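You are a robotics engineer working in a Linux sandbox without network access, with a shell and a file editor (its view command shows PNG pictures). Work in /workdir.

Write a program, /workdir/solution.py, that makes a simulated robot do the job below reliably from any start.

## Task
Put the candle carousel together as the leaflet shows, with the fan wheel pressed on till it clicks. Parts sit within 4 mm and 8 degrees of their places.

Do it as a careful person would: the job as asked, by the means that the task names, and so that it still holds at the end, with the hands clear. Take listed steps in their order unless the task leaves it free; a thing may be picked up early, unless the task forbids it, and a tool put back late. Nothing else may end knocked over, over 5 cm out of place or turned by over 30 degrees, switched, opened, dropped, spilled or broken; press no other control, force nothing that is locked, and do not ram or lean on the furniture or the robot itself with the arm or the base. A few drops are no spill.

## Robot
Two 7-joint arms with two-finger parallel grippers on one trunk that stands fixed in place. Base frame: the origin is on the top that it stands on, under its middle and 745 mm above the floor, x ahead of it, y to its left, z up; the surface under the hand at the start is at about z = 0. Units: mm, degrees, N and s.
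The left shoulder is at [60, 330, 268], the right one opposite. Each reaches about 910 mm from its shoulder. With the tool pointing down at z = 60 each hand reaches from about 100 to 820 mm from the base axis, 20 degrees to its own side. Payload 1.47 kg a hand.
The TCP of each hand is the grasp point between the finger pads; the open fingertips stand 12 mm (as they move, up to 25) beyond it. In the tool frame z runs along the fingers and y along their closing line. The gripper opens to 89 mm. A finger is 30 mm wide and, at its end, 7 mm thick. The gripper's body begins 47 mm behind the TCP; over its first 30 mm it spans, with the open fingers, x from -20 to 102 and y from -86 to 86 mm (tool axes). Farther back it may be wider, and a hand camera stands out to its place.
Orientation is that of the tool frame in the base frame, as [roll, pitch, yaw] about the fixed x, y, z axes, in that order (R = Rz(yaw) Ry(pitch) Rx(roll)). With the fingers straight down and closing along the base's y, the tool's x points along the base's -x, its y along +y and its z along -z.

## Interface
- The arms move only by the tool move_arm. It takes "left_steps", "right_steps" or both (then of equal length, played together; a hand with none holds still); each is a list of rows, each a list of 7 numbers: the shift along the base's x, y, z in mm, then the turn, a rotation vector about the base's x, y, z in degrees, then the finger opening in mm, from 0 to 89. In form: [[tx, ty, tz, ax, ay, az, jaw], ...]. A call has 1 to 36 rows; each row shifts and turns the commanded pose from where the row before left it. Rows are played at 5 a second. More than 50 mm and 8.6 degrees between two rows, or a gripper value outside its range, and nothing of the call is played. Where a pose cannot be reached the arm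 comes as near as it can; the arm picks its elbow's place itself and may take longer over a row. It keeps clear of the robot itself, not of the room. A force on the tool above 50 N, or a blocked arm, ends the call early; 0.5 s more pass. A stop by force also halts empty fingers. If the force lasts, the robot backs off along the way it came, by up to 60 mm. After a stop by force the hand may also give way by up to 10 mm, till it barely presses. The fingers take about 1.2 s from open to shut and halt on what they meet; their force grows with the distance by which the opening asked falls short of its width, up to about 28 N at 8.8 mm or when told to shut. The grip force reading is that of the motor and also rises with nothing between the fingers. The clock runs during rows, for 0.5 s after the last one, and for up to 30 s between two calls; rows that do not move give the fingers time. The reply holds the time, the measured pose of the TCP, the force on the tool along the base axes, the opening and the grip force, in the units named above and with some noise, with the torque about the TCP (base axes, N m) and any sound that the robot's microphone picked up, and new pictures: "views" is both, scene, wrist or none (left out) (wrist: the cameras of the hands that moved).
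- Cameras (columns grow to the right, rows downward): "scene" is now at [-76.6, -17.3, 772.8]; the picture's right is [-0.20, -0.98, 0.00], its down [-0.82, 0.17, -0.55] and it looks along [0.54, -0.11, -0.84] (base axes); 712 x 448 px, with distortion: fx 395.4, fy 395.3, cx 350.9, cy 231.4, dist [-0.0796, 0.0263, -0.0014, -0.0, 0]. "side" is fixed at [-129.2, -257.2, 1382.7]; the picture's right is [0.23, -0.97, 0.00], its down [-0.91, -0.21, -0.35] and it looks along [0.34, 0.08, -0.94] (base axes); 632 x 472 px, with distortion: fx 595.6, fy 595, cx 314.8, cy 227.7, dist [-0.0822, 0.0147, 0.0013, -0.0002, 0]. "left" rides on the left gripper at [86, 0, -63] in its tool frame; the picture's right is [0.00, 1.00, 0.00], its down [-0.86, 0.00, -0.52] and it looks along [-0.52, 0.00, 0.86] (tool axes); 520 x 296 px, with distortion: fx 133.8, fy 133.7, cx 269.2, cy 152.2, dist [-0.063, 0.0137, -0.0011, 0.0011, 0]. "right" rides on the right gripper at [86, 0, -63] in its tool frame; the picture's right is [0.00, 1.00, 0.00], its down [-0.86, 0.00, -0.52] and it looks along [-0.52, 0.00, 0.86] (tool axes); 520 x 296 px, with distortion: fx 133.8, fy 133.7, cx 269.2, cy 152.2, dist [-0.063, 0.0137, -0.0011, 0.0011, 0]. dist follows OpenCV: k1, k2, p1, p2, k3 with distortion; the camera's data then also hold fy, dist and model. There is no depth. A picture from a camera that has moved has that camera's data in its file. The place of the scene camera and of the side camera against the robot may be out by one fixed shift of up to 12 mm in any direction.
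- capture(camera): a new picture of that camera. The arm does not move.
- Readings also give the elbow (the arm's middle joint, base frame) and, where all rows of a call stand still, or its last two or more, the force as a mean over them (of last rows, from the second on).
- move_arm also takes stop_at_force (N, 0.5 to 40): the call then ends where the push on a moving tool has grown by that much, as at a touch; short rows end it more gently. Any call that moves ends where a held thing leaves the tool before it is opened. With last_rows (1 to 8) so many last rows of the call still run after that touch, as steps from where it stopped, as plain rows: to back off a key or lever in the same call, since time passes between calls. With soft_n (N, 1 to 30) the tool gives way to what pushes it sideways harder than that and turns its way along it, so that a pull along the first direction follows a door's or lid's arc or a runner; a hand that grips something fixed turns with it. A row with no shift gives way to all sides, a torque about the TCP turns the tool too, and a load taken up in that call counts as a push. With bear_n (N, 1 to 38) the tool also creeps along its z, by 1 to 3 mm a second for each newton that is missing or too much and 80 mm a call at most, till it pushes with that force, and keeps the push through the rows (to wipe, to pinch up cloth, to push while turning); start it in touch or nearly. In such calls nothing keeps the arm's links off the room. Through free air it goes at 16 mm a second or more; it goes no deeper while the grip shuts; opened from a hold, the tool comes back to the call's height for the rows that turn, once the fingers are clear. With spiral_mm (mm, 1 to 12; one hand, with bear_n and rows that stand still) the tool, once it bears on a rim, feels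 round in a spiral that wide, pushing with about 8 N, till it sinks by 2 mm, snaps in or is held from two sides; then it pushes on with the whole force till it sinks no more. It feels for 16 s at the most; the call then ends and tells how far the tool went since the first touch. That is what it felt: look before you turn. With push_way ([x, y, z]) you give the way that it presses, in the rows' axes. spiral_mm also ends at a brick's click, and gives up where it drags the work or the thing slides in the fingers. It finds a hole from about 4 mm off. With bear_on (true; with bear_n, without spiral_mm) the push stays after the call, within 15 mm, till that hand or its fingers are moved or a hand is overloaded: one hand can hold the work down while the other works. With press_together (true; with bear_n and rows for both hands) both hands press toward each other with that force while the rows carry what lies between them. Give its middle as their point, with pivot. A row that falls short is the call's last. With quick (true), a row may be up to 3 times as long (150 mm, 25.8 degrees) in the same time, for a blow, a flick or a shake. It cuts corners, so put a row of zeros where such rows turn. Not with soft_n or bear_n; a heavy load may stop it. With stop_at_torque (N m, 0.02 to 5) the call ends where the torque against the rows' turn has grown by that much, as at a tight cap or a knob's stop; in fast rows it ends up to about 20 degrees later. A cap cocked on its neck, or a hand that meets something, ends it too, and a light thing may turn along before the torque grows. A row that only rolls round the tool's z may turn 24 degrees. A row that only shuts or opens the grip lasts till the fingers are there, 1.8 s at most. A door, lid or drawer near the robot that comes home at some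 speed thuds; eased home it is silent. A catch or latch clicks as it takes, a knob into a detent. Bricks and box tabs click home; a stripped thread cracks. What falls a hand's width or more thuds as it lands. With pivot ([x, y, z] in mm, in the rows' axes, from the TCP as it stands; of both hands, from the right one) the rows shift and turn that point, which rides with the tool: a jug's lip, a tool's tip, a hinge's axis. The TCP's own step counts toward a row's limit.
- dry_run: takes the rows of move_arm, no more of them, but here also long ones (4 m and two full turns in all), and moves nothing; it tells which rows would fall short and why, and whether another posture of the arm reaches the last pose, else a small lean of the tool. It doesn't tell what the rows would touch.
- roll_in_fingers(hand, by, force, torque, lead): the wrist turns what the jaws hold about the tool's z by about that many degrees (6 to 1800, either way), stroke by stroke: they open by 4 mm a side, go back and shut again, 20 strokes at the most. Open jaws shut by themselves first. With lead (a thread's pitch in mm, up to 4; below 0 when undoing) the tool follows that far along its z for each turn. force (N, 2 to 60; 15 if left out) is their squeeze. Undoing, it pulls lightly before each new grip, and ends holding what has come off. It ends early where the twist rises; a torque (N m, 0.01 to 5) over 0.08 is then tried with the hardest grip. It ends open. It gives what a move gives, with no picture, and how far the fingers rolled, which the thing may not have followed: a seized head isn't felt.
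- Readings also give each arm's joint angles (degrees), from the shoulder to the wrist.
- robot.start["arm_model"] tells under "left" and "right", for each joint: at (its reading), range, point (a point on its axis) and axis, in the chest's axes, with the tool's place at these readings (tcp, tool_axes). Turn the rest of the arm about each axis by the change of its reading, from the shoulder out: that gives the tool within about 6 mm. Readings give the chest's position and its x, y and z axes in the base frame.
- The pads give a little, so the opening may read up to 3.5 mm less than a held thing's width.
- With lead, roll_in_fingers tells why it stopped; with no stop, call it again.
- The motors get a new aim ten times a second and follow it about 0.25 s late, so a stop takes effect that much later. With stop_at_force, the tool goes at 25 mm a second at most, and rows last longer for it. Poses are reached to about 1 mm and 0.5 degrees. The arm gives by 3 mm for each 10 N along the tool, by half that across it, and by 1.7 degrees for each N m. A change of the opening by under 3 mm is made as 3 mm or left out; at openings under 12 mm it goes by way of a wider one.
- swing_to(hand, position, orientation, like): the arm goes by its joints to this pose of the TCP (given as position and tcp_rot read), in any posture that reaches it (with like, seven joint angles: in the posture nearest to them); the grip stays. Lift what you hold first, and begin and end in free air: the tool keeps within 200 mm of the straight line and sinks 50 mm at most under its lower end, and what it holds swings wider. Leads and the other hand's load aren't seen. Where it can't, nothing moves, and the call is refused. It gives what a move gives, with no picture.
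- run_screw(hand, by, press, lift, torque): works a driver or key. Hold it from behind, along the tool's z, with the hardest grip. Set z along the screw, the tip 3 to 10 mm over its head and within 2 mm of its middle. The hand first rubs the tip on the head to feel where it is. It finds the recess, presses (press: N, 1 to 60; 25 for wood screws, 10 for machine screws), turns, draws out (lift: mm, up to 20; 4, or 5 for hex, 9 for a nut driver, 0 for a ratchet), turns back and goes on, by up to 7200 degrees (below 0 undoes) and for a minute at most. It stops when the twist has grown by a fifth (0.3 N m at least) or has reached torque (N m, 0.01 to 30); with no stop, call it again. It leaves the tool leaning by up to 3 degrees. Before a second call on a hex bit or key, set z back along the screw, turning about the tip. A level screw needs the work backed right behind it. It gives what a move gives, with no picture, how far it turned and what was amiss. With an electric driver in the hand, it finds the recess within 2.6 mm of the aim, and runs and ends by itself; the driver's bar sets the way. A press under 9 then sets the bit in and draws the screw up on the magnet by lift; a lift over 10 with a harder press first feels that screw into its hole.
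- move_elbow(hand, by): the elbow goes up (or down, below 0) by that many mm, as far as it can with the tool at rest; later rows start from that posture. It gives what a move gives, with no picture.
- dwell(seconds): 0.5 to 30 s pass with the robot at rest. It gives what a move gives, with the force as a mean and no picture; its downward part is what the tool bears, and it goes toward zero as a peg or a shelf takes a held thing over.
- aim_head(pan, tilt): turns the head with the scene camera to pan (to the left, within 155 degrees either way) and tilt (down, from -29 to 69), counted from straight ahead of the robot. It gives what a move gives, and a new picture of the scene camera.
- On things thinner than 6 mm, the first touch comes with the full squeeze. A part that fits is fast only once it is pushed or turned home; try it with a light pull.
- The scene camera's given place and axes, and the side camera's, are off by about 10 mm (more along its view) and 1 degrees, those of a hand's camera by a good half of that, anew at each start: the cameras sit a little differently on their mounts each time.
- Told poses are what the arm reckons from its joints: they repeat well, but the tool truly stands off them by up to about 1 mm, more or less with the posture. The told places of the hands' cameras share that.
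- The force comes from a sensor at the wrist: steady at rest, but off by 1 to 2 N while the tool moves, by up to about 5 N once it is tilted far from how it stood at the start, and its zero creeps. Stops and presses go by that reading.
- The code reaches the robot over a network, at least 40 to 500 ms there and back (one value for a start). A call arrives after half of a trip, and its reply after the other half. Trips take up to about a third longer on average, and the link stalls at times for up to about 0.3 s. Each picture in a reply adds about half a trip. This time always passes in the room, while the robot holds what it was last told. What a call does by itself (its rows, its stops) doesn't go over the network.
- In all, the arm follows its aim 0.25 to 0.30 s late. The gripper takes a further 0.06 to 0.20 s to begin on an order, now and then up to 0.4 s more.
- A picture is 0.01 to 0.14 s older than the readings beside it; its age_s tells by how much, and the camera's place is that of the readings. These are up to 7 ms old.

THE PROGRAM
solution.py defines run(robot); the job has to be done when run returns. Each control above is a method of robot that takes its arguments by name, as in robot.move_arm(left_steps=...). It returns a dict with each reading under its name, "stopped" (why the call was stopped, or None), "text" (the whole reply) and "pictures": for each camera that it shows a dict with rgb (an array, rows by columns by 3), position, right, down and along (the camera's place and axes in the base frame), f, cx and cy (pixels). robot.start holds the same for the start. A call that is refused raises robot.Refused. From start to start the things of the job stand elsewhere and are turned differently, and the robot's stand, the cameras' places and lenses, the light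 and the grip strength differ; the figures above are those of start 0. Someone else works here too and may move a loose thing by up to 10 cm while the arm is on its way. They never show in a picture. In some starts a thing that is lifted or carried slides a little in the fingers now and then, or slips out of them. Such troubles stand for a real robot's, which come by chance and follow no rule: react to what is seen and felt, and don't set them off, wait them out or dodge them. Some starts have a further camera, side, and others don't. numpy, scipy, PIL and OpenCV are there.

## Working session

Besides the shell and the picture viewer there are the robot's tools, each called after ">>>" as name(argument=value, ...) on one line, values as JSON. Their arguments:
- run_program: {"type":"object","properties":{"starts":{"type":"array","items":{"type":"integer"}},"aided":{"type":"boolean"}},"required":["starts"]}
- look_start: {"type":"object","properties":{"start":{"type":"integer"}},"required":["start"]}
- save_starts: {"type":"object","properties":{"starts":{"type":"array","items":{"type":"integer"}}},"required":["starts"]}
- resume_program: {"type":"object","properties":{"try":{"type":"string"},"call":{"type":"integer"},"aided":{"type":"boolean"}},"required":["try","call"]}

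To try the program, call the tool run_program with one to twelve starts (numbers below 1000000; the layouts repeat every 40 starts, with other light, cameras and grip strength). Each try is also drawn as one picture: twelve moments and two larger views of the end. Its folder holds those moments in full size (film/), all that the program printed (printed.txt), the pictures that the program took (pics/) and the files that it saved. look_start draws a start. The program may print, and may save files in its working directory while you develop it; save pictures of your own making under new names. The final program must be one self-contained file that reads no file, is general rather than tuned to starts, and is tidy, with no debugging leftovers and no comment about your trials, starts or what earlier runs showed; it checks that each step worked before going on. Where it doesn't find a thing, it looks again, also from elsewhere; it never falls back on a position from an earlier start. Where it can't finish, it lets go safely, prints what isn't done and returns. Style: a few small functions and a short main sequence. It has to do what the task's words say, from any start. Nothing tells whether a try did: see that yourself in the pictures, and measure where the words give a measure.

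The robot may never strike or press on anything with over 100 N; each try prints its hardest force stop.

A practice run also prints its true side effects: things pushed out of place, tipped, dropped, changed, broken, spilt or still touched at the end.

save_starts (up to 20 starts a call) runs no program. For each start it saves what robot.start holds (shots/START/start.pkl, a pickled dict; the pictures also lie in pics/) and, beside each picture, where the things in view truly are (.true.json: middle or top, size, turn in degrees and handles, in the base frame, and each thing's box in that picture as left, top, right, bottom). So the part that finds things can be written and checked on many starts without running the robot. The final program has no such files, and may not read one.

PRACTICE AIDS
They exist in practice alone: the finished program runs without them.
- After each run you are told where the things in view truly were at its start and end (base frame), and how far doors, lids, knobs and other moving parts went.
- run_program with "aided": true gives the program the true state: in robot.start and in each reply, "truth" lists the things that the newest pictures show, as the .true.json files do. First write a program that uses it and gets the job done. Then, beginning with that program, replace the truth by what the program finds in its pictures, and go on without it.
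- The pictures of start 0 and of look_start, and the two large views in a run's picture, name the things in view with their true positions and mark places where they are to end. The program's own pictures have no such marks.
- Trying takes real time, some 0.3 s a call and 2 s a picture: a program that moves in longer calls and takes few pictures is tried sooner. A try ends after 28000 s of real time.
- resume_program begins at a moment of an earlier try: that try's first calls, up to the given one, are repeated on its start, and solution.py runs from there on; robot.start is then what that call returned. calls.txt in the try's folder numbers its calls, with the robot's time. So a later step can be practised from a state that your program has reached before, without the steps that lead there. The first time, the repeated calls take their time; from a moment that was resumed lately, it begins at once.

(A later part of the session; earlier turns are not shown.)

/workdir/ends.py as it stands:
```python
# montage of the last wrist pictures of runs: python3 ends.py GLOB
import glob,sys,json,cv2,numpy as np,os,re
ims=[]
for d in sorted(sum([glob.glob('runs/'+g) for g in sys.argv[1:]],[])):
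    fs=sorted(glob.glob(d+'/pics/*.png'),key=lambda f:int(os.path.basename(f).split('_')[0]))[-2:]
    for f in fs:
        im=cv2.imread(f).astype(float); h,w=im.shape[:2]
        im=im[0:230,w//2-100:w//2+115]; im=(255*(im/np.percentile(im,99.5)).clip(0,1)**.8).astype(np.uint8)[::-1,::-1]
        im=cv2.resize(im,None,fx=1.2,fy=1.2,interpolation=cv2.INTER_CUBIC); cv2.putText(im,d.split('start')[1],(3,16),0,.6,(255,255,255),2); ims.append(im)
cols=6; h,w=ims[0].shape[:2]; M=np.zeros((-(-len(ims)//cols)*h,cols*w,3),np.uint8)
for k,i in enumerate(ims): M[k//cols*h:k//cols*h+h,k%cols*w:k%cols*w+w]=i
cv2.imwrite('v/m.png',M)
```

>>> run_program(starts=[366,367,368,369,370,371,372,373,374,375,376,377])

```text
start 366: the program ran to its end; ended at 1644 s after 822 calls; force stops 0; side effects: none; picture: runs/070_start366/film.png
truly, at the start (base frame, mm): carousel base middle [299.0, -57.0, 9.0], turned 87.0 degrees; red turntable middle [470.0, 130.0, 87.0], turned -90.0 degrees; wooden fir middle [451.0, 42.0, 31.0], turned 45.0 degrees; wooden snowman middle [247.0, 179.0, 28.0], turned -49.0 degrees; wooden bell middle [453.0, 376.0, 25.0], turned -31.0 degrees; turned post middle [500.0, 225.0, 71.0], turned -90.0 degrees; red candle middle [368.0, 105.0, 41.0], turned -90.0 degrees; turned post middle [470.0, 280.0, 71.0], turned -90.0 degrees; red candle middle [368.0, 165.0, 41.0], turned -90.0 degrees; turned post middle [435.0, 225.0, 71.0], turned -90.0 degrees; red candle middle [368.0, 225.0, 41.0], turned -90.0 degrees; green crown piece middle [347.0, -253.0, 31.0], turned -30.0 degrees; fan vane middle [452.0, -515.0, 9.0], turned 174.0 degrees; fan vane middle [213.0, -441.0, 9.0], turned 108.0 degrees; fan vane middle [388.0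, -402.0, 29.0], turned 90.0 degrees; fan vane middle [432.0, -402.0, 29.0], turned 90.0 degrees
truly, at the end (base frame, mm): carousel base middle [299.0, -57.0, 9.0], turned 87.0 degrees; red turntable middle [299.0, -57.0, 84.0], turned -154.0 degrees; wooden fir middle [330.0, -59.0, 56.0], turned 156.0 degrees; wooden snowman middle [286.0, -29.0, 53.0], turned -129.0 degrees; wooden bell middle [282.0, -82.0, 49.0], turned -139.0 degrees; turned post middle [334.0, -4.0, 68.0], turned -27.0 degrees; red candle middle [382.0, -61.0, 41.0], turned -158.0 degrees; turned post middle [235.0, -53.0, 68.0], turned 125.0 degrees; red candle middle [262.0, 17.0, 41.0], turned -47.0 degrees; turned post middle [328.0, -114.0, 68.0], turned -173.0 degrees; red candle middle [253.0, -127.0, 41.0], turned -177.0 degrees; green crown piece middle [307.0, -46.0, 123.0], turned -33.0 degrees; fan vane middle [360.0, -27.0, 181.0], turned 27.0 degrees; fan vane middle [304.0, 11.0, 181.0], turned 87.0 degrees; fan vane middle [239.0, -87.0, 181.0], turned -154.0 degrees; fan vane middle [295.0, -125.0, 181.0], turned -93.0 degrees
The carousel is complete.

start 367: the program ran to its end; ended at 1672 s after 821 calls; force stops 0; side effects: none; picture: runs/070_start367/film.png
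truly, at the start (base frame, mm): carousel base middle [298.0, -98.0, 9.0], turned -91.0 degrees; red turntable middle [420.0, 80.0, 87.0], turned -90.0 degrees; wooden fir middle [164.0, 2.0, 31.0], turned -103.0 degrees; wooden snowman middle [212.0, 111.0, 28.0], turned 31.0 degrees; wooden bell middle [403.0, 307.0, 25.0], turned 178.0 degrees; turned post middle [450.0, 175.0, 71.0], turned -90.0 degrees; red candle middle [318.0, 55.0, 41.0], turned -90.0 degrees; turned post middle [420.0, 230.0, 71.0], turned -90.0 degrees; red candle middle [318.0, 115.0, 41.0], turned -90.0 degrees; turned post middle [385.0, 175.0, 71.0], turned -90.0 degrees; red candle middle [318.0, 175.0, 41.0], turned -90.0 degrees; green crown piece middle [285.0, -303.0, 31.0], turned -30.0 degrees; fan vane middle [176.0, -534.0, 11.0], turned -15.0 degrees; fan vane middle [310.0, -579.0, 9.0], turned -74.0 degrees; fan vane middle [326.0, -452.0, 29.0], turned 90.0 degrees; fan vane middle [559.0, -437.0, 9.0], turned 44.0 degrees
truly, at the end (base frame, mm): carousel base middle [298.0, -98.0, 9.0], turned -91.0 degrees; red turntable middle [298.0, -98.0, 84.0], turned -89.0 degrees; wooden fir middle [314.0, -125.0, 56.0], turned -91.0 degrees; wooden snowman middle [313.0, -72.0, 53.0], turned -143.0 degrees; wooden bell middle [268.0, -99.0, 49.0], turned -16.0 degrees; turned post middle [362.0, -100.0, 68.0], turned -82.0 degrees; red candle middle [341.0, -27.0, 41.0], turned -103.0 degrees; turned post middle [267.0, -43.0, 68.0], turned 12.0 degrees; red candle middle [338.0, -171.0, 41.0], turned -94.0 degrees; turned post middle [265.0, -153.0, 68.0], turned 154.0 degrees; red candle middle [215.0, -97.0, 41.0], turned 141.0 degrees; green crown piece middle [291.0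, -86.0, 123.0], turned 29.0 degrees; fan vane middle [240.0, -63.0, 181.0], turned 148.0 degrees; fan vane middle [358.0, -66.0, 181.0], turned 29.0 degrees; fan vane middle [238.0, -131.0, 181.0], turned -151.0 degrees; fan vane middle [299.0, -30.0, 181.0], turned 89.0 degrees
Trouble: there is no place for the hands to meet
The carousel is complete.

start 368: the program ran to its end; ended at 1738 s after 801 calls; force stops 0; side effects: none; picture: runs/070_start368/film.png
truly, at the start (base frame, mm): carousel base middle [295.0, -110.0, 9.0], turned -90.0 degrees; red turntable middle [404.0, 85.0, 87.0], turned -90.0 degrees; wooden fir middle [426.0, -36.0, 31.0], turned 95.0 degrees; wooden snowman middle [243.0, 310.0, 28.0], turned -110.0 degrees; wooden bell middle [329.0, 302.0, 25.0], turned 163.0 degrees; turned post middle [433.0, 180.0, 71.0], turned -90.0 degrees; red candle middle [302.0, 60.0, 41.0], turned -90.0 degrees; turned post middle [403.0, 235.0, 71.0], turned -90.0 degrees; red candle middle [302.0, 120.0, 41.0], turned -90.0 degrees; turned post middle [368.0, 180.0, 71.0], turned -90.0 degrees; red candle middle [301.0, 180.0, 41.0], turned -90.0 degrees; green crown piece middle [267.0, -290.0, 31.0], turned -31.0 degrees; fan vane middle [161.0, -435.0, 15.0], turned -7.0 degrees; fan vane middle [346.0, -578.0, 9.0], turned -113.0 degrees; fan vane middle [306.0, -439.0, 29.0], turned 89.0 degrees; fan vane middle [350.0, -440.0, 29.0], turned 89.0 degrees
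truly, at the end (base frame, mm): carousel base middle [295.0, -110.0, 9.0], turned -90.0 degrees; red turntable middle [295.0, -111.0, 84.0], turned -88.0 degrees; wooden fir middle [311.0, -137.0, 56.0], turned 155.0 degrees; wooden snowman middle [310.0, -83.0, 53.0], turned -77.0 degrees; wooden bell middle [265.0, -111.0, 49.0], turned -24.0 degrees; turned post middle [359.0, -110.0, 68.0], turned -85.0 degrees; red candle middle [336.0, -182.0, 41.0], turned -95.0 degrees; turned post middle [263.0, -55.0, 68.0], turned 78.0 degrees; red candle middle [337.0, -38.0, 41.0], turned -86.0 degrees; turned post middle [263.0, -166.0, 68.0], turned 151.0 degrees; red candle middle [212.0, -110.0, 41.0], turned 131.0 degrees; green crown piece middle [309.0, -111.0, 123.0], turned -90.0 degrees; fan vane middle [295.0, -43.0, 181.0], turned 90.0 degrees; fan vane middle [354.0, -144.0, 181.0], turned -29.0 degrees; fan vane middle [237.0, -145.0, 181.0], turned -149.0 degrees; fan vane middle [296.0, -178.0, 181.0], turned -90.0 degrees
The carousel is complete.

start 369: the program ran to its end; ended at 1638 s after 863 calls; force stops 0; side effects: none; picture: runs/070_start369/film.png
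truly, at the start (base frame, mm): carousel base middle [281.0, -63.0, 9.0], turned -94.0 degrees; red turntable middle [525.0, 260.0, 80.0], turned -166.0 degrees; wooden fir middle [202.0, 345.0, 31.0], turned -77.0 degrees; wooden snowman middle [143.0, 133.0, 28.0], turned 92.0 degrees; wooden bell middle [124.0, 176.0, 25.0], turned 86.0 degrees; turned post middle [400.0, 225.0, 71.0], turned -90.0 degrees; red candle middle [268.0, 105.0, 41.0], turned -90.0 degrees; turned post middle [370.0, 280.0, 71.0], turned -90.0 degrees; red candle middle [268.0, 165.0, 41.0], turned -90.0 degrees; turned post middle [335.0, 225.0, 71.0], turned -90.0 degrees; red candle middle [268.0, 225.0, 41.0], turned -90.0 degrees; green crown piece middle [247.0, -253.0, 31.0], turned -30.0 degrees; fan vane middle [200.0, -402.0, 29.0], turned 90.0 degrees; fan vane middle [128.0, -459.0, 9.0], turned 79.0 degrees; fan vane middle [288.0, -402.0, 29.0], turned 90.0 degrees; fan vane middle [285.0, -528.0, 9.0], turned -118.0 degrees
truly, at the end (base frame, mm): carousel base middle [281.0, -63.0, 9.0], turned -94.0 degrees; red turntable middle [282.0, -63.0, 84.0], turned 144.0 degrees; wooden fir middle [294.0, -91.0, 56.0], turned -156.0 degrees; wooden snowman middle [299.0, -38.0, 53.0], turned 96.0 degrees; wooden bell middle [251.0, -60.0, 49.0], turned -12.0 degrees; turned post middle [245.0, -116.0, 68.0], turned -139.0 degrees; red candle middle [317.0, -138.0, 41.0], turned -96.0 degrees; turned post middle [254.0, -6.0, 68.0], turned -43.0 degrees; red candle middle [328.0, 5.0, 41.0], turned -119.0 degrees; turned post middle [345.0, -69.0, 68.0], turned -149.0 degrees; red candle middle [198.0, -57.0, 41.0], turned 125.0 degrees; green crown piece middle [276.0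, -51.0, 123.0], turned 26.0 degrees; fan vane middle [278.0, -131.0, 181.0], turned -93.0 degrees; fan vane middle [286.0, 5.0, 181.0], turned 86.0 degrees; fan vane middle [221.0, -93.0, 181.0], turned -153.0 degrees; fan vane middle [338.0, -101.0, 181.0], turned -34.0 degrees
The carousel is complete.

start 370: the program ran to its end; ended at 1701 s after 858 calls; force stops 0; side effects: none; picture: runs/070_start370/film.png
truly, at the start (base frame, mm): carousel base middle [345.0, -60.0, 9.0], turned -90.0 degrees; red turntable middle [470.0, 130.0, 87.0], turned -90.0 degrees; wooden fir middle [212.0, -64.0, 31.0], turned -88.0 degrees; wooden snowman middle [258.0, 267.0, 28.0], turned -46.0 degrees; wooden bell middle [394.0, 351.0, 25.0], turned 22.0 degrees; turned post middle [500.0, 225.0, 71.0], turned -90.0 degrees; red candle middle [368.0, 105.0, 41.0], turned -90.0 degrees; turned post middle [470.0, 280.0, 71.0], turned -90.0 degrees; red candle middle [368.0, 165.0, 41.0], turned -90.0 degrees; turned post middle [435.0, 225.0, 71.0], turned -90.0 degrees; red candle middle [368.0, 225.0, 41.0], turned -90.0 degrees; green crown piece middle [347.0, -253.0, 31.0], turned -30.0 degrees; fan vane middle [300.0, -402.0, 29.0], turned 90.0 degrees; fan vane middle [344.0, -402.0, 29.0], turned 90.0 degrees; fan vane middle [258.0, -493.0, 9.0], turned 165.0 degrees; fan vane middle [434.0, -429.0, 17.0], turned -8.0 degrees
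truly, at the end (base frame, mm): carousel base middle [345.0, -60.0, 9.0], turned -90.0 degrees; red turntable middle [345.0, -60.0, 84.0], turned -88.0 degrees; wooden fir middle [361.0, -86.0, 56.0], turned -55.0 degrees; wooden snowman middle [360.0, -33.0, 53.0], turned 18.0 degrees; wooden bell middle [315.0, -61.0, 49.0], turned -168.0 degrees; turned post middle [313.0, -116.0, 68.0], turned -139.0 degrees; red candle middle [386.0, 12.0, 41.0], turned -101.0 degrees; turned post middle [313.0, -5.0, 68.0], turned 12.0 degrees; red candle middle [387.0, -133.0, 41.0], turned -101.0 degrees; turned post middle [409.0, -60.0, 68.0], turned -139.0 degrees; red candle middle [262.0, -60.0, 41.0], turned 142.0 degrees; green crown piece middle [339.0, -48.0, 123.0], turned 30.0 degrees; fan vane middle [346.0, -128.0, 181.0], turned -90.0 degrees; fan vane middle [287.0, -95.0, 181.0], turned -149.0 degrees; fan vane middle [404.0, -94.0, 181.0], turned -29.0 degrees; fan vane middle [404.0, -26.0, 181.0], turned 31.0 degrees
Trouble: there is no room to grip the vane
Trouble: there is no place for the hands to meet
Trouble: the vane slipped out
The carousel is complete.

start 371: the program ran to its end; ended at 1974 s after 904 calls; force stops 0; side effects: none; picture: runs/070_start371/film.png
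truly, at the start (base frame, mm): carousel base middle [295.0, -110.0, 9.0], turned -90.0 degrees; red turntable middle [420.0, 80.0, 87.0], turned -90.0 degrees; wooden fir middle [243.0, -6.0, 18.0], turned -121.0 degrees; wooden snowman middle [177.0, 41.0, 28.0], turned -2.0 degrees; wooden bell middle [419.0, 315.0, 25.0], turned 126.0 degrees; turned post middle [450.0, 175.0, 71.0], turned -90.0 degrees; red candle middle [318.0, 55.0, 41.0], turned -90.0 degrees; turned post middle [420.0, 230.0, 71.0], turned -90.0 degrees; red candle middle [318.0, 115.0, 41.0], turned -90.0 degrees; turned post middle [385.0, 175.0, 71.0], turned -90.0 degrees; red candle middle [318.0, 175.0, 41.0], turned -90.0 degrees; green crown piece middle [297.0, -303.0, 31.0], turned -30.0 degrees; fan vane middle [409.0, -577.0, 9.0], turned -116.0 degrees; fan vane middle [294.0, -452.0, 29.0], turned 90.0 degrees; fan vane middle [202.0, -529.0, 9.0], turned -55.0 degrees; fan vane middle [382.0, -452.0, 29.0], turned 90.0 degrees
truly, at the end (base frame, mm): carousel base middle [295.0, -110.0, 9.0], turned -90.0 degrees; red turntable middle [295.0, -110.0, 84.0], turned -92.0 degrees; wooden fir middle [310.0, -137.0, 56.0], turned 136.0 degrees; wooden snowman middle [312.0, -84.0, 53.0], turned -24.0 degrees; wooden bell middle [265.0, -109.0, 49.0], turned -50.0 degrees; turned post middle [359.0, -111.0, 68.0], turned -91.0 degrees; red candle middle [337.0, -182.0, 41.0], turned -94.0 degrees; turned post middle [263.0, -55.0, 68.0], turned 71.0 degrees; red candle middle [337.0, -38.0, 41.0], turned -95.0 degrees; turned post middle [263.0, -166.0, 68.0], turned 157.0 degrees; red candle middle [212.0, -110.0, 41.0], turned 136.0 degrees; green crown piece middle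 [310.0, -110.0, 123.0], turned -90.0 degrees; fan vane middle [354.0, -76.0, 181.0], turned 30.0 degrees; fan vane middle [236.0, -144.0, 181.0], turned -151.0 degrees; fan vane middle [237.0, -76.0, 181.0], turned 150.0 degrees; fan vane middle [295.0, -178.0, 181.0], turned -90.0 degrees
The carousel is complete.

start 372: the program ran to its end; ended at 1857 s after 938 calls; force stops 0; side effects: none; picture: runs/070_start372/film.png
truly, at the start (base frame, mm): carousel base middle [388.0, -60.0, 9.0], turned -88.0 degrees; red turntable middle [470.0, 130.0, 87.0], turned -90.0 degrees; wooden fir middle [552.0, 182.0, 31.0], turned 150.0 degrees; wooden snowman middle [213.0, 5.0, 28.0], turned 154.0 degrees; wooden bell middle [241.0, 73.0, 25.0], turned 19.0 degrees; turned post middle [500.0, 225.0, 71.0], turned -90.0 degrees; red candle middle [368.0, 105.0, 41.0], turned -90.0 degrees; turned post middle [470.0, 280.0, 71.0], turned -90.0 degrees; red candle middle [368.0, 165.0, 41.0], turned -90.0 degrees; turned post middle [435.0, 225.0, 71.0], turned -90.0 degrees; red candle middle [368.0, 225.0, 41.0], turned -90.0 degrees; green crown piece middle [347.0, -253.0, 31.0], turned -30.0 degrees; fan vane middle [300.0, -402.0, 29.0], turned 90.0 degrees; fan vane middle [344.0, -402.0, 29.0], turned 90.0 degrees; fan vane middle [467.0, -476.0, 21.0], turned 95.0 degrees; fan vane middle [376.0, -529.0, 9.0], turned -112.0 degrees
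truly, at the end (base frame, mm): carousel base middle [389.0, -60.0, 9.0], turned -88.0 degrees; red turntable middle [389.0, -60.0, 84.0], turned -87.0 degrees; wooden fir middle [405.0, -86.0, 56.0], turned 39.0 degrees; wooden snowman middle [403.0, -33.0, 53.0], turned -102.0 degrees; wooden bell middle [358.0, -61.0, 49.0], turned -44.0 degrees; turned post middle [358.0, -117.0, 68.0], turned -130.0 degrees; red candle middle [428.0, 13.0, 41.0], turned -101.0 degrees; turned post middle [355.0, -6.0, 68.0], turned 12.0 degrees; red candle middle [432.0, -131.0, 41.0], turned -101.0 degrees; turned post middle [452.0, -58.0, 68.0], turned -145.0 degrees; red candle middle [305.0, -63.0, 41.0], turned 141.0 degrees; green crown piece middle [382.0, -48.0, 123.0], turned 32.0 degrees; fan vane middle [391.0, -128.0, 181.0], turned -88.0 degrees; fan vane middle [331.0, -95.0, 181.0], turned -149.0 degrees; fan vane middle [329.0, -28.0, 181.0], turned 152.0 degrees; fan vane middle [386.0, 8.0, 181.0], turned 92.0 degrees
Trouble: the turntable slipped out
Trouble: the other hand cannot take the snowman
Trouble: the vane slipped out
Trouble: the vane is upside down
Trouble: the other hand cannot take the vane
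The carousel is complete.

start 373: the program ran to its end; ended at 1702 s after 846 calls; force stops 0; side effects: none; picture: runs/070_start373/film.png
truly, at the start (base frame, mm): carousel base middle [341.0, -112.0, 9.0], turned -92.0 degrees; red turntable middle [470.0, 80.0, 87.0], turned -90.0 degrees; wooden fir middle [279.0, 308.0, 31.0], turned 63.0 degrees; wooden snowman middle [220.0, 199.0, 28.0], turned -49.0 degrees; wooden bell middle [403.0, 293.0, 25.0], turned -71.0 degrees; turned post middle [500.0, 175.0, 71.0], turned -90.0 degrees; red candle middle [368.0, 55.0, 41.0], turned -90.0 degrees; turned post middle [470.0, 230.0, 71.0], turned -90.0 degrees; red candle middle [368.0, 115.0, 41.0], turned -90.0 degrees; turned post middle [435.0, 175.0, 71.0], turned -90.0 degrees; red candle middle [368.0, 175.0, 41.0], turned -90.0 degrees; green crown piece middle [347.0, -303.0, 31.0], turned -30.0 degrees; fan vane middle [300.0, -452.0, 29.0], turned 90.0 degrees; fan vane middle [306.0, -560.0, 9.0], turned -172.0 degrees; fan vane middle [388.0, -452.0, 29.0], turned 90.0 degrees; fan vane middle [432.0, -452.0, 29.0], turned 90.0 degrees
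truly, at the end (base frame, mm): carousel base middle [341.0, -112.0, 9.0], turned -92.0 degrees; red turntable middle [341.0, -111.0, 84.0], turned -91.0 degrees; wooden fir middle [356.0, -138.0, 56.0], turned -18.0 degrees; wooden snowman middle [357.0, -85.0, 53.0], turned 64.0 degrees; wooden bell middle [311.0, -111.0, 49.0], turned 81.0 degrees; turned post middle [306.0, -166.0, 68.0], turned -139.0 degrees; red candle middle [380.0, -185.0, 41.0], turned -94.0 degrees; turned post middle [311.0, -55.0, 68.0], turned 11.0 degrees; red candle middle [386.0, -41.0, 41.0], turned -103.0 degrees; turned post middle [405.0, -114.0, 68.0], turned -144.0 degrees; red candle middle [258.0, -108.0, 41.0], turned 141.0 degrees; green crown piece middle [335.0, -100.0, 123.0], turned 28.0 degrees; fan vane middle [281.0, -143.0, 181.0], turned -152.0 degrees; fan vane middle [398.0, -148.0, 181.0], turned -33.0 degrees; fan vane middle [339.0, -179.0, 181.0], turned -92.0 degrees; fan vane middle [284.0, -75.0, 181.0], turned 148.0 degrees
Trouble: the vane slipped out
Trouble: the other hand cannot take the vane
Trouble: there is no place for the hands to meet
The carousel is complete.

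start 374: the program ran to its end; ended at 1980 s after 836 calls; force stops 0; side effects: none; picture: runs/070_start374/film.png
truly, at the start (base frame, mm): carousel base middle [329.0, -60.0, 9.0], turned -179.0 degrees; red turntable middle [470.0, 130.0, 87.0], turned -90.0 degrees; wooden fir middle [149.0, 111.0, 11.0], turned 70.0 degrees; wooden snowman middle [493.0, 328.0, 28.0], turned 104.0 degrees; wooden bell middle [233.0, 164.0, 10.0], turned -93.0 degrees; turned post middle [500.0, 225.0, 71.0], turned -90.0 degrees; red candle middle [368.0, 105.0, 41.0], turned -90.0 degrees; turned post middle [470.0, 280.0, 71.0], turned -90.0 degrees; red candle middle [368.0, 165.0, 41.0], turned -90.0 degrees; turned post middle [435.0, 225.0, 71.0], turned -90.0 degrees; red candle middle [368.0, 225.0, 41.0], turned -90.0 degrees; green crown piece middle [347.0, -253.0, 31.0], turned -30.0 degrees; fan vane middle [333.0, -493.0, 9.0], turned 178.0 degrees; fan vane middle [211.0, -420.0, 9.0], turned 81.0 degrees; fan vane middle [388.0, -402.0, 29.0], turned 90.0 degrees; fan vane middle [432.0, -402.0, 29.0], turned 90.0 degrees
truly, at the end (base frame, mm): carousel base middle [329.0, -60.0, 9.0], turned -179.0 degrees; red turntable middle [329.0, -60.0, 84.0], turned -54.0 degrees; wooden fir middle [357.0, -72.0, 56.0], turned -14.0 degrees; wooden snowman middle [326.0, -29.0, 53.0], turned 118.0 degrees; wooden bell middle [304.0, -78.0, 49.0], turned -144.0 degrees; turned post middle [384.0, -27.0, 68.0], turned -51.0 degrees; red candle middle [327.0, 24.0, 41.0], turned -74.0 degrees; turned post middle [273.0, -29.0, 68.0], turned 120.0 degrees; red candle middle [402.0, -100.0, 41.0], turned -57.0 degrees; turned post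 middle [330.0, -124.0, 68.0], turned -161.0 degrees; red candle middle [258.0, -102.0, 41.0], turned 153.0 degrees; green crown piece middle [317.0, -53.0, 123.0], turned 61.0 degrees; fan vane middle [362.0, 0.0, 181.0], turned 61.0 degrees; fan vane middle [294.0, -1.0, 181.0], turned 121.0 degrees; fan vane middle [296.0, -119.0, 181.0], turned -119.0 degrees; fan vane middle [261.0, -61.0, 181.0], turned -179.0 degrees
Trouble: the other hand cannot take the finial
The carousel is complete.

start 375: the program ran to its end; ended at 1696 s after 879 calls; force stops 0; side effects: none; picture: runs/070_start375/film.png
truly, at the start (base frame, mm): carousel base middle [343.0, -57.0, 9.0], turned -89.0 degrees; red turntable middle [467.0, 123.0, 87.0], turned -90.0 degrees; wooden fir middle [494.0, -87.0, 31.0], turned 128.0 degrees; wooden snowman middle [238.0, 250.0, 28.0], turned -90.0 degrees; wooden bell middle [229.0, 121.0, 10.0], turned 76.0 degrees; turned post middle [497.0, 218.0, 71.0], turned -90.0 degrees; red candle middle [365.0, 97.0, 41.0], turned -90.0 degrees; turned post middle [467.0, 273.0, 71.0], turned -90.0 degrees; red candle middle [365.0, 157.0, 41.0], turned -90.0 degrees; turned post middle [432.0, 217.0, 71.0], turned -90.0 degrees; red candle middle [365.0, 217.0, 41.0], turned -90.0 degrees; green crown piece middle [347.0, -253.0, 31.0], turned -30.0 degrees; fan vane middle [433.0, -529.0, 9.0], turned -91.0 degrees; fan vane middle [635.0, -386.0, 9.0], turned -14.0 degrees; fan vane middle [345.0, -431.0, 30.0], turned -121.0 degrees; fan vane middle [203.0, -441.0, 9.0], turned -178.0 degrees
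truly, at the end (base frame, mm): carousel base middle [343.0, -57.0, 9.0], turned -89.0 degrees; red turntable middle [344.0, -57.0, 84.0], turned -91.0 degrees; wooden fir middle [358.0, -84.0, 56.0], turned -160.0 degrees; wooden snowman middle [360.0, -31.0, 53.0], turned -31.0 degrees; wooden bell middle [313.0, -56.0, 49.0], turned -59.0 degrees; turned post middle [312.0, -113.0, 68.0], turned -138.0 degrees; red candle middle [384.0, 15.0, 41.0], turned -105.0 degrees; turned post middle [311.0, -2.0, 68.0], turned -35.0 degrees; red candle middle [386.0, -128.0, 41.0], turned -97.0 degrees; turned post middle [407.0, -57.0, 68.0], turned -143.0 degrees; red candle middle [260.0, -58.0, 41.0], turned 141.0 degrees; green crown piece middle [336.0, -45.0, 123.0], turned 31.0 degrees; fan vane middle [403.0, -90.0, 181.0], turned -29.0 degrees; fan vane middle [343.0, 11.0, 181.0], turned 90.0 degrees; fan vane middle [344.0, -125.0, 181.0], turned -90.0 degrees; fan vane middle [284.0, -23.0, 181.0], turned 150.0 degrees
The carousel is complete.

start 376: the program ran to its end; ended at 1548 s after 835 calls; force stops 0; side effects: none; picture: runs/070_start376/film.png
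truly, at the start (base frame, mm): carousel base middle [331.0, -64.0, 9.0], turned -87.0 degrees; red turntable middle [415.0, 424.0, 80.0], turned -86.0 degrees; wooden fir middle [478.0, 48.0, 31.0], turned -120.0 degrees; wooden snowman middle [218.0, 225.0, 11.0], turned -98.0 degrees; wooden bell middle [564.0, 311.0, 25.0], turned 24.0 degrees; turned post middle [500.0, 225.0, 71.0], turned -90.0 degrees; red candle middle [368.0, 105.0, 41.0], turned -90.0 degrees; turned post middle [470.0, 280.0, 71.0], turned -90.0 degrees; red candle middle [368.0, 165.0, 41.0], turned -90.0 degrees; turned post middle [435.0, 225.0, 71.0], turned -90.0 degrees; red candle middle [368.0, 225.0, 41.0], turned -90.0 degrees; green crown piece middle [347.0, -253.0, 31.0], turned -30.0 degrees; fan vane middle [253.0, -417.0, 15.0], turned -25.0 degrees; fan vane middle [344.0, -402.0, 29.0], turned 90.0 degrees; fan vane middle [388.0, -402.0, 29.0], turned 90.0 degrees; fan vane middle [438.0, -522.0, 9.0], turned -147.0 degrees
truly, at the end (base frame, mm): carousel base middle [332.0, -64.0, 9.0], turned -87.0 degrees; red turntable middle [332.0, -64.0, 84.0], turned 154.0 degrees; wooden fir middle [349.0, -90.0, 56.0], turned -95.0 degrees; wooden snowman middle [345.0, -37.0, 53.0], turned 109.0 degrees; wooden bell middle [301.0, -66.0, 49.0], turned -170.0 degrees; turned post middle [303.0, -121.0, 68.0], turned -134.0 degrees; red candle middle [377.0, -134.0, 41.0], turned -90.0 degrees; turned post middle [297.0, -11.0, 68.0], turned 10.0 degrees; red candle middle [369.0, 10.0, 41.0], turned -102.0 degrees; turned post middle [395.0, -61.0, 68.0], turned -141.0 degrees; red candle middle [248.0, -69.0, 41.0], turned 137.0 degrees; green crown piece middle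 [324.0, -52.0, 123.0], turned 33.0 degrees; fan vane middle [392.0, -95.0, 181.0], turned -27.0 degrees; fan vane middle [275.0, -101.0, 181.0], turned -147.0 degrees; fan vane middle [335.0, -132.0, 181.0], turned -87.0 degrees; fan vane middle [389.0, -27.0, 181.0], turned 33.0 degrees
Trouble: the other hand cannot take the vane
The carousel is complete.

start 377: the program ran to its end; ended at 1727 s after 857 calls; force stops 0; side effects: none; picture: runs/070_start377/film.png
truly, at the start (base frame, mm): carousel base middle [307.0, -60.0, 9.0], turned -83.0 degrees; red turntable middle [470.0, 130.0, 87.0], turned -90.0 degrees; wooden fir middle [473.0, 357.0, 31.0], turned 53.0 degrees; wooden snowman middle [350.0, 355.0, 28.0], turned -76.0 degrees; wooden bell middle [512.0, 38.0, 25.0], turned 129.0 degrees; turned post middle [500.0, 225.0, 71.0], turned -90.0 degrees; red candle middle [368.0, 105.0, 41.0], turned -90.0 degrees; turned post middle [470.0, 280.0, 71.0], turned -90.0 degrees; red candle middle [368.0, 165.0, 41.0], turned -90.0 degrees; turned post middle [435.0, 225.0, 71.0], turned -90.0 degrees; red candle middle [368.0, 225.0, 41.0], turned -90.0 degrees; green crown piece middle [347.0, -253.0, 31.0], turned -30.0 degrees; fan vane middle [277.0, -389.0, 12.0], turned 177.0 degrees; fan vane middle [435.0, -508.0, 9.0], turned 147.0 degrees; fan vane middle [207.0, -485.0, 11.0], turned 165.0 degrees; fan vane middle [596.0, -442.0, 9.0], turned 51.0 degrees
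truly, at the end (base frame, mm): carousel base middle [307.0, -60.0, 9.0], turned -83.0 degrees; red turntable middle [307.0, -60.0, 84.0], turned -86.0 degrees; wooden fir middle [324.0, -85.0, 56.0], turned -32.0 degrees; wooden snowman middle [321.0, -32.0, 53.0], turned -35.0 degrees; wooden bell middle [276.0, -62.0, 49.0], turned 95.0 degrees; turned post middle [370.0, -52.0, 68.0], turned -70.0 degrees; red candle middle [339.0, 17.0, 41.0], turned -90.0 degrees; turned post middle [268.0, -9.0, 68.0], turned 126.0 degrees; red candle middle [357.0, -126.0, 41.0], turned -93.0 degrees; turned post middle [282.0, -119.0, 68.0], turned 179.0 degrees; red candle middle [224.0, -70.0, 41.0], turned 130.0 degrees; green crown piece middle [299.0, -49.0, 123.0], turned 37.0 degrees; fan vane middle [299.0, 8.0, 181.0], turned 97.0 degrees; fan vane middle [361.0, -19.0, 181.0], turned 37.0 degrees; fan vane middle [245.0, -33.0, 181.0], turned 157.0 degrees; fan vane middle [369.0, -86.0, 181.0], turned -23.0 degrees
Trouble: the other hand cannot take the finial
The carousel is complete.
```

```bash
cd /workdir; export OMP_NUM_THREADS=1; python3 ends.py '070_*'; cmp solution.py v/solution_070_final.py && cmp solution.py runs/070_start377/solution.py && echo same; grep -niE "start [0-9]|trial|debug|run 0|todo" solution.py; head -22 solution.py
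```

```text
same
565:    """The likeliest distinct poses of a thing inside a box, best first, found by trial and error."""
"""Put the candle carousel together.

Every part has a shape model. The hand cameras find it and fit that shape to their
pictures; a grasp is chosen that is free both where the part lies and where it goes.
The part is measured again in the fingers, felt into its hole, and checked by eye.
Units are mm, degrees and N. A pose is a 4 x 4 matrix in the robot's base frame.
"""
import collections
import functools
import itertools

import cv2
import numpy as np
from scipy.linalg import block_diag
from scipy.spatial import cKDTree
from scipy.spatial.distance import cdist
from scipy.spatial.transform import Rotation

UP, FLAT = np.array([0., 0., 1.]), np.array([1., 1., 0.])
CHANCE = np.random.default_rng(0)
```

View /workdir/v/m.png

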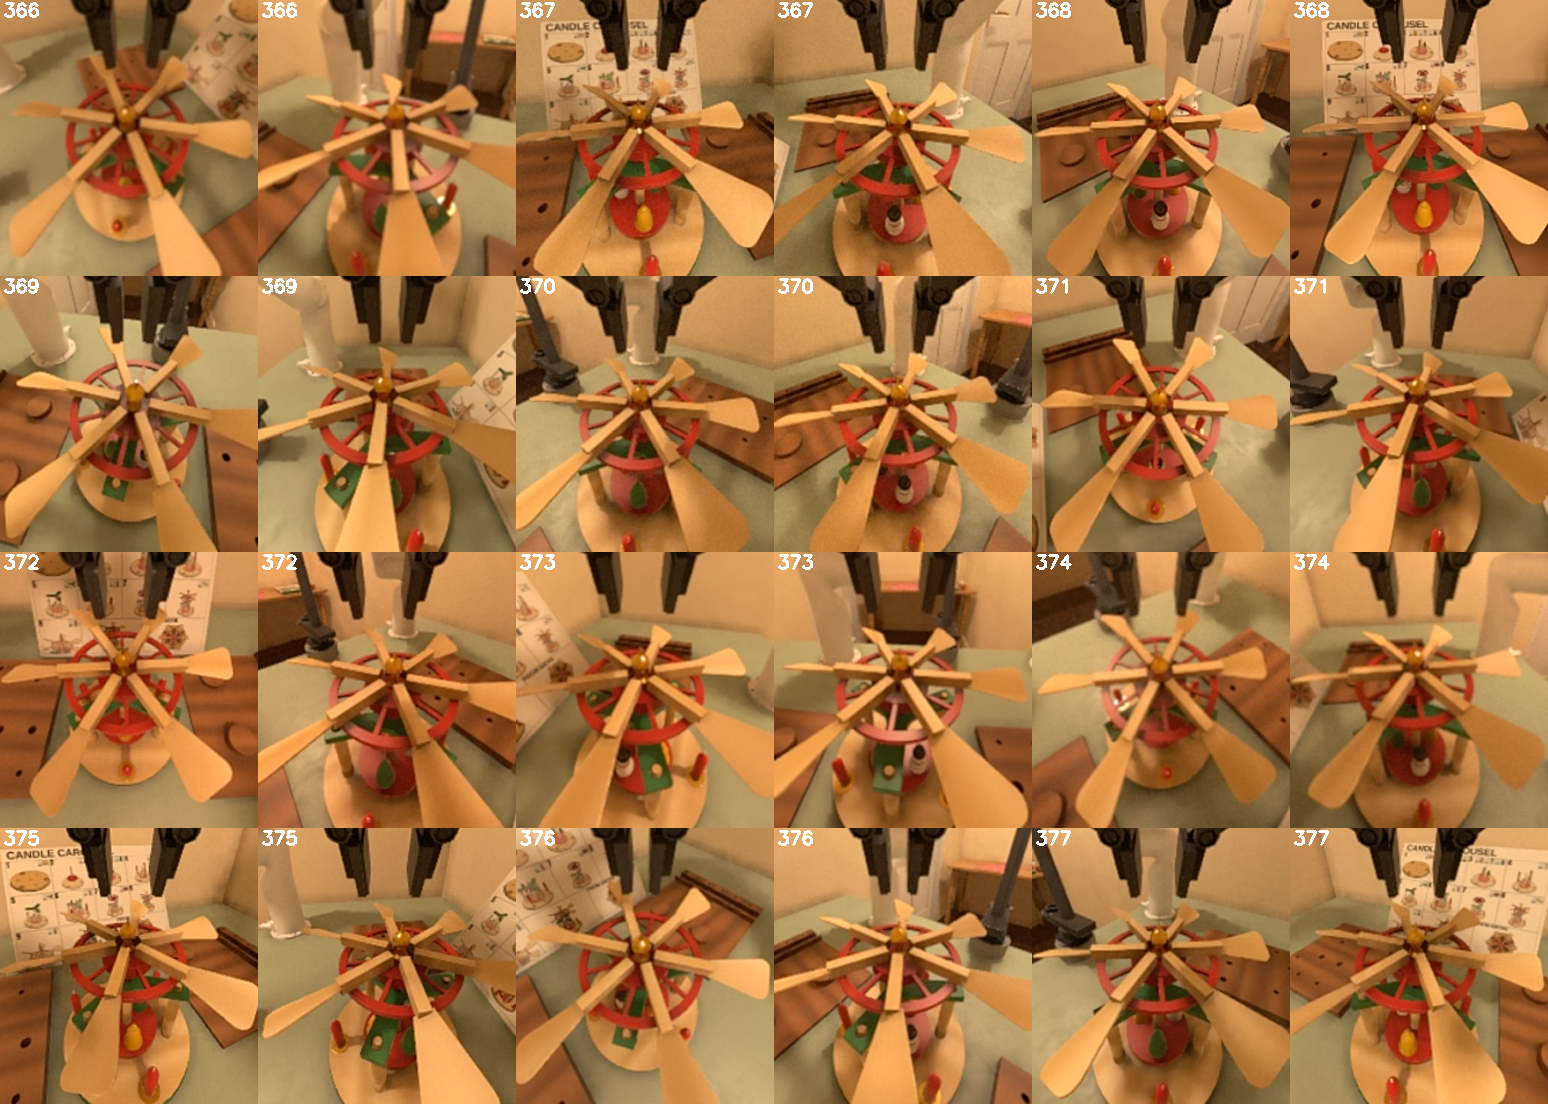

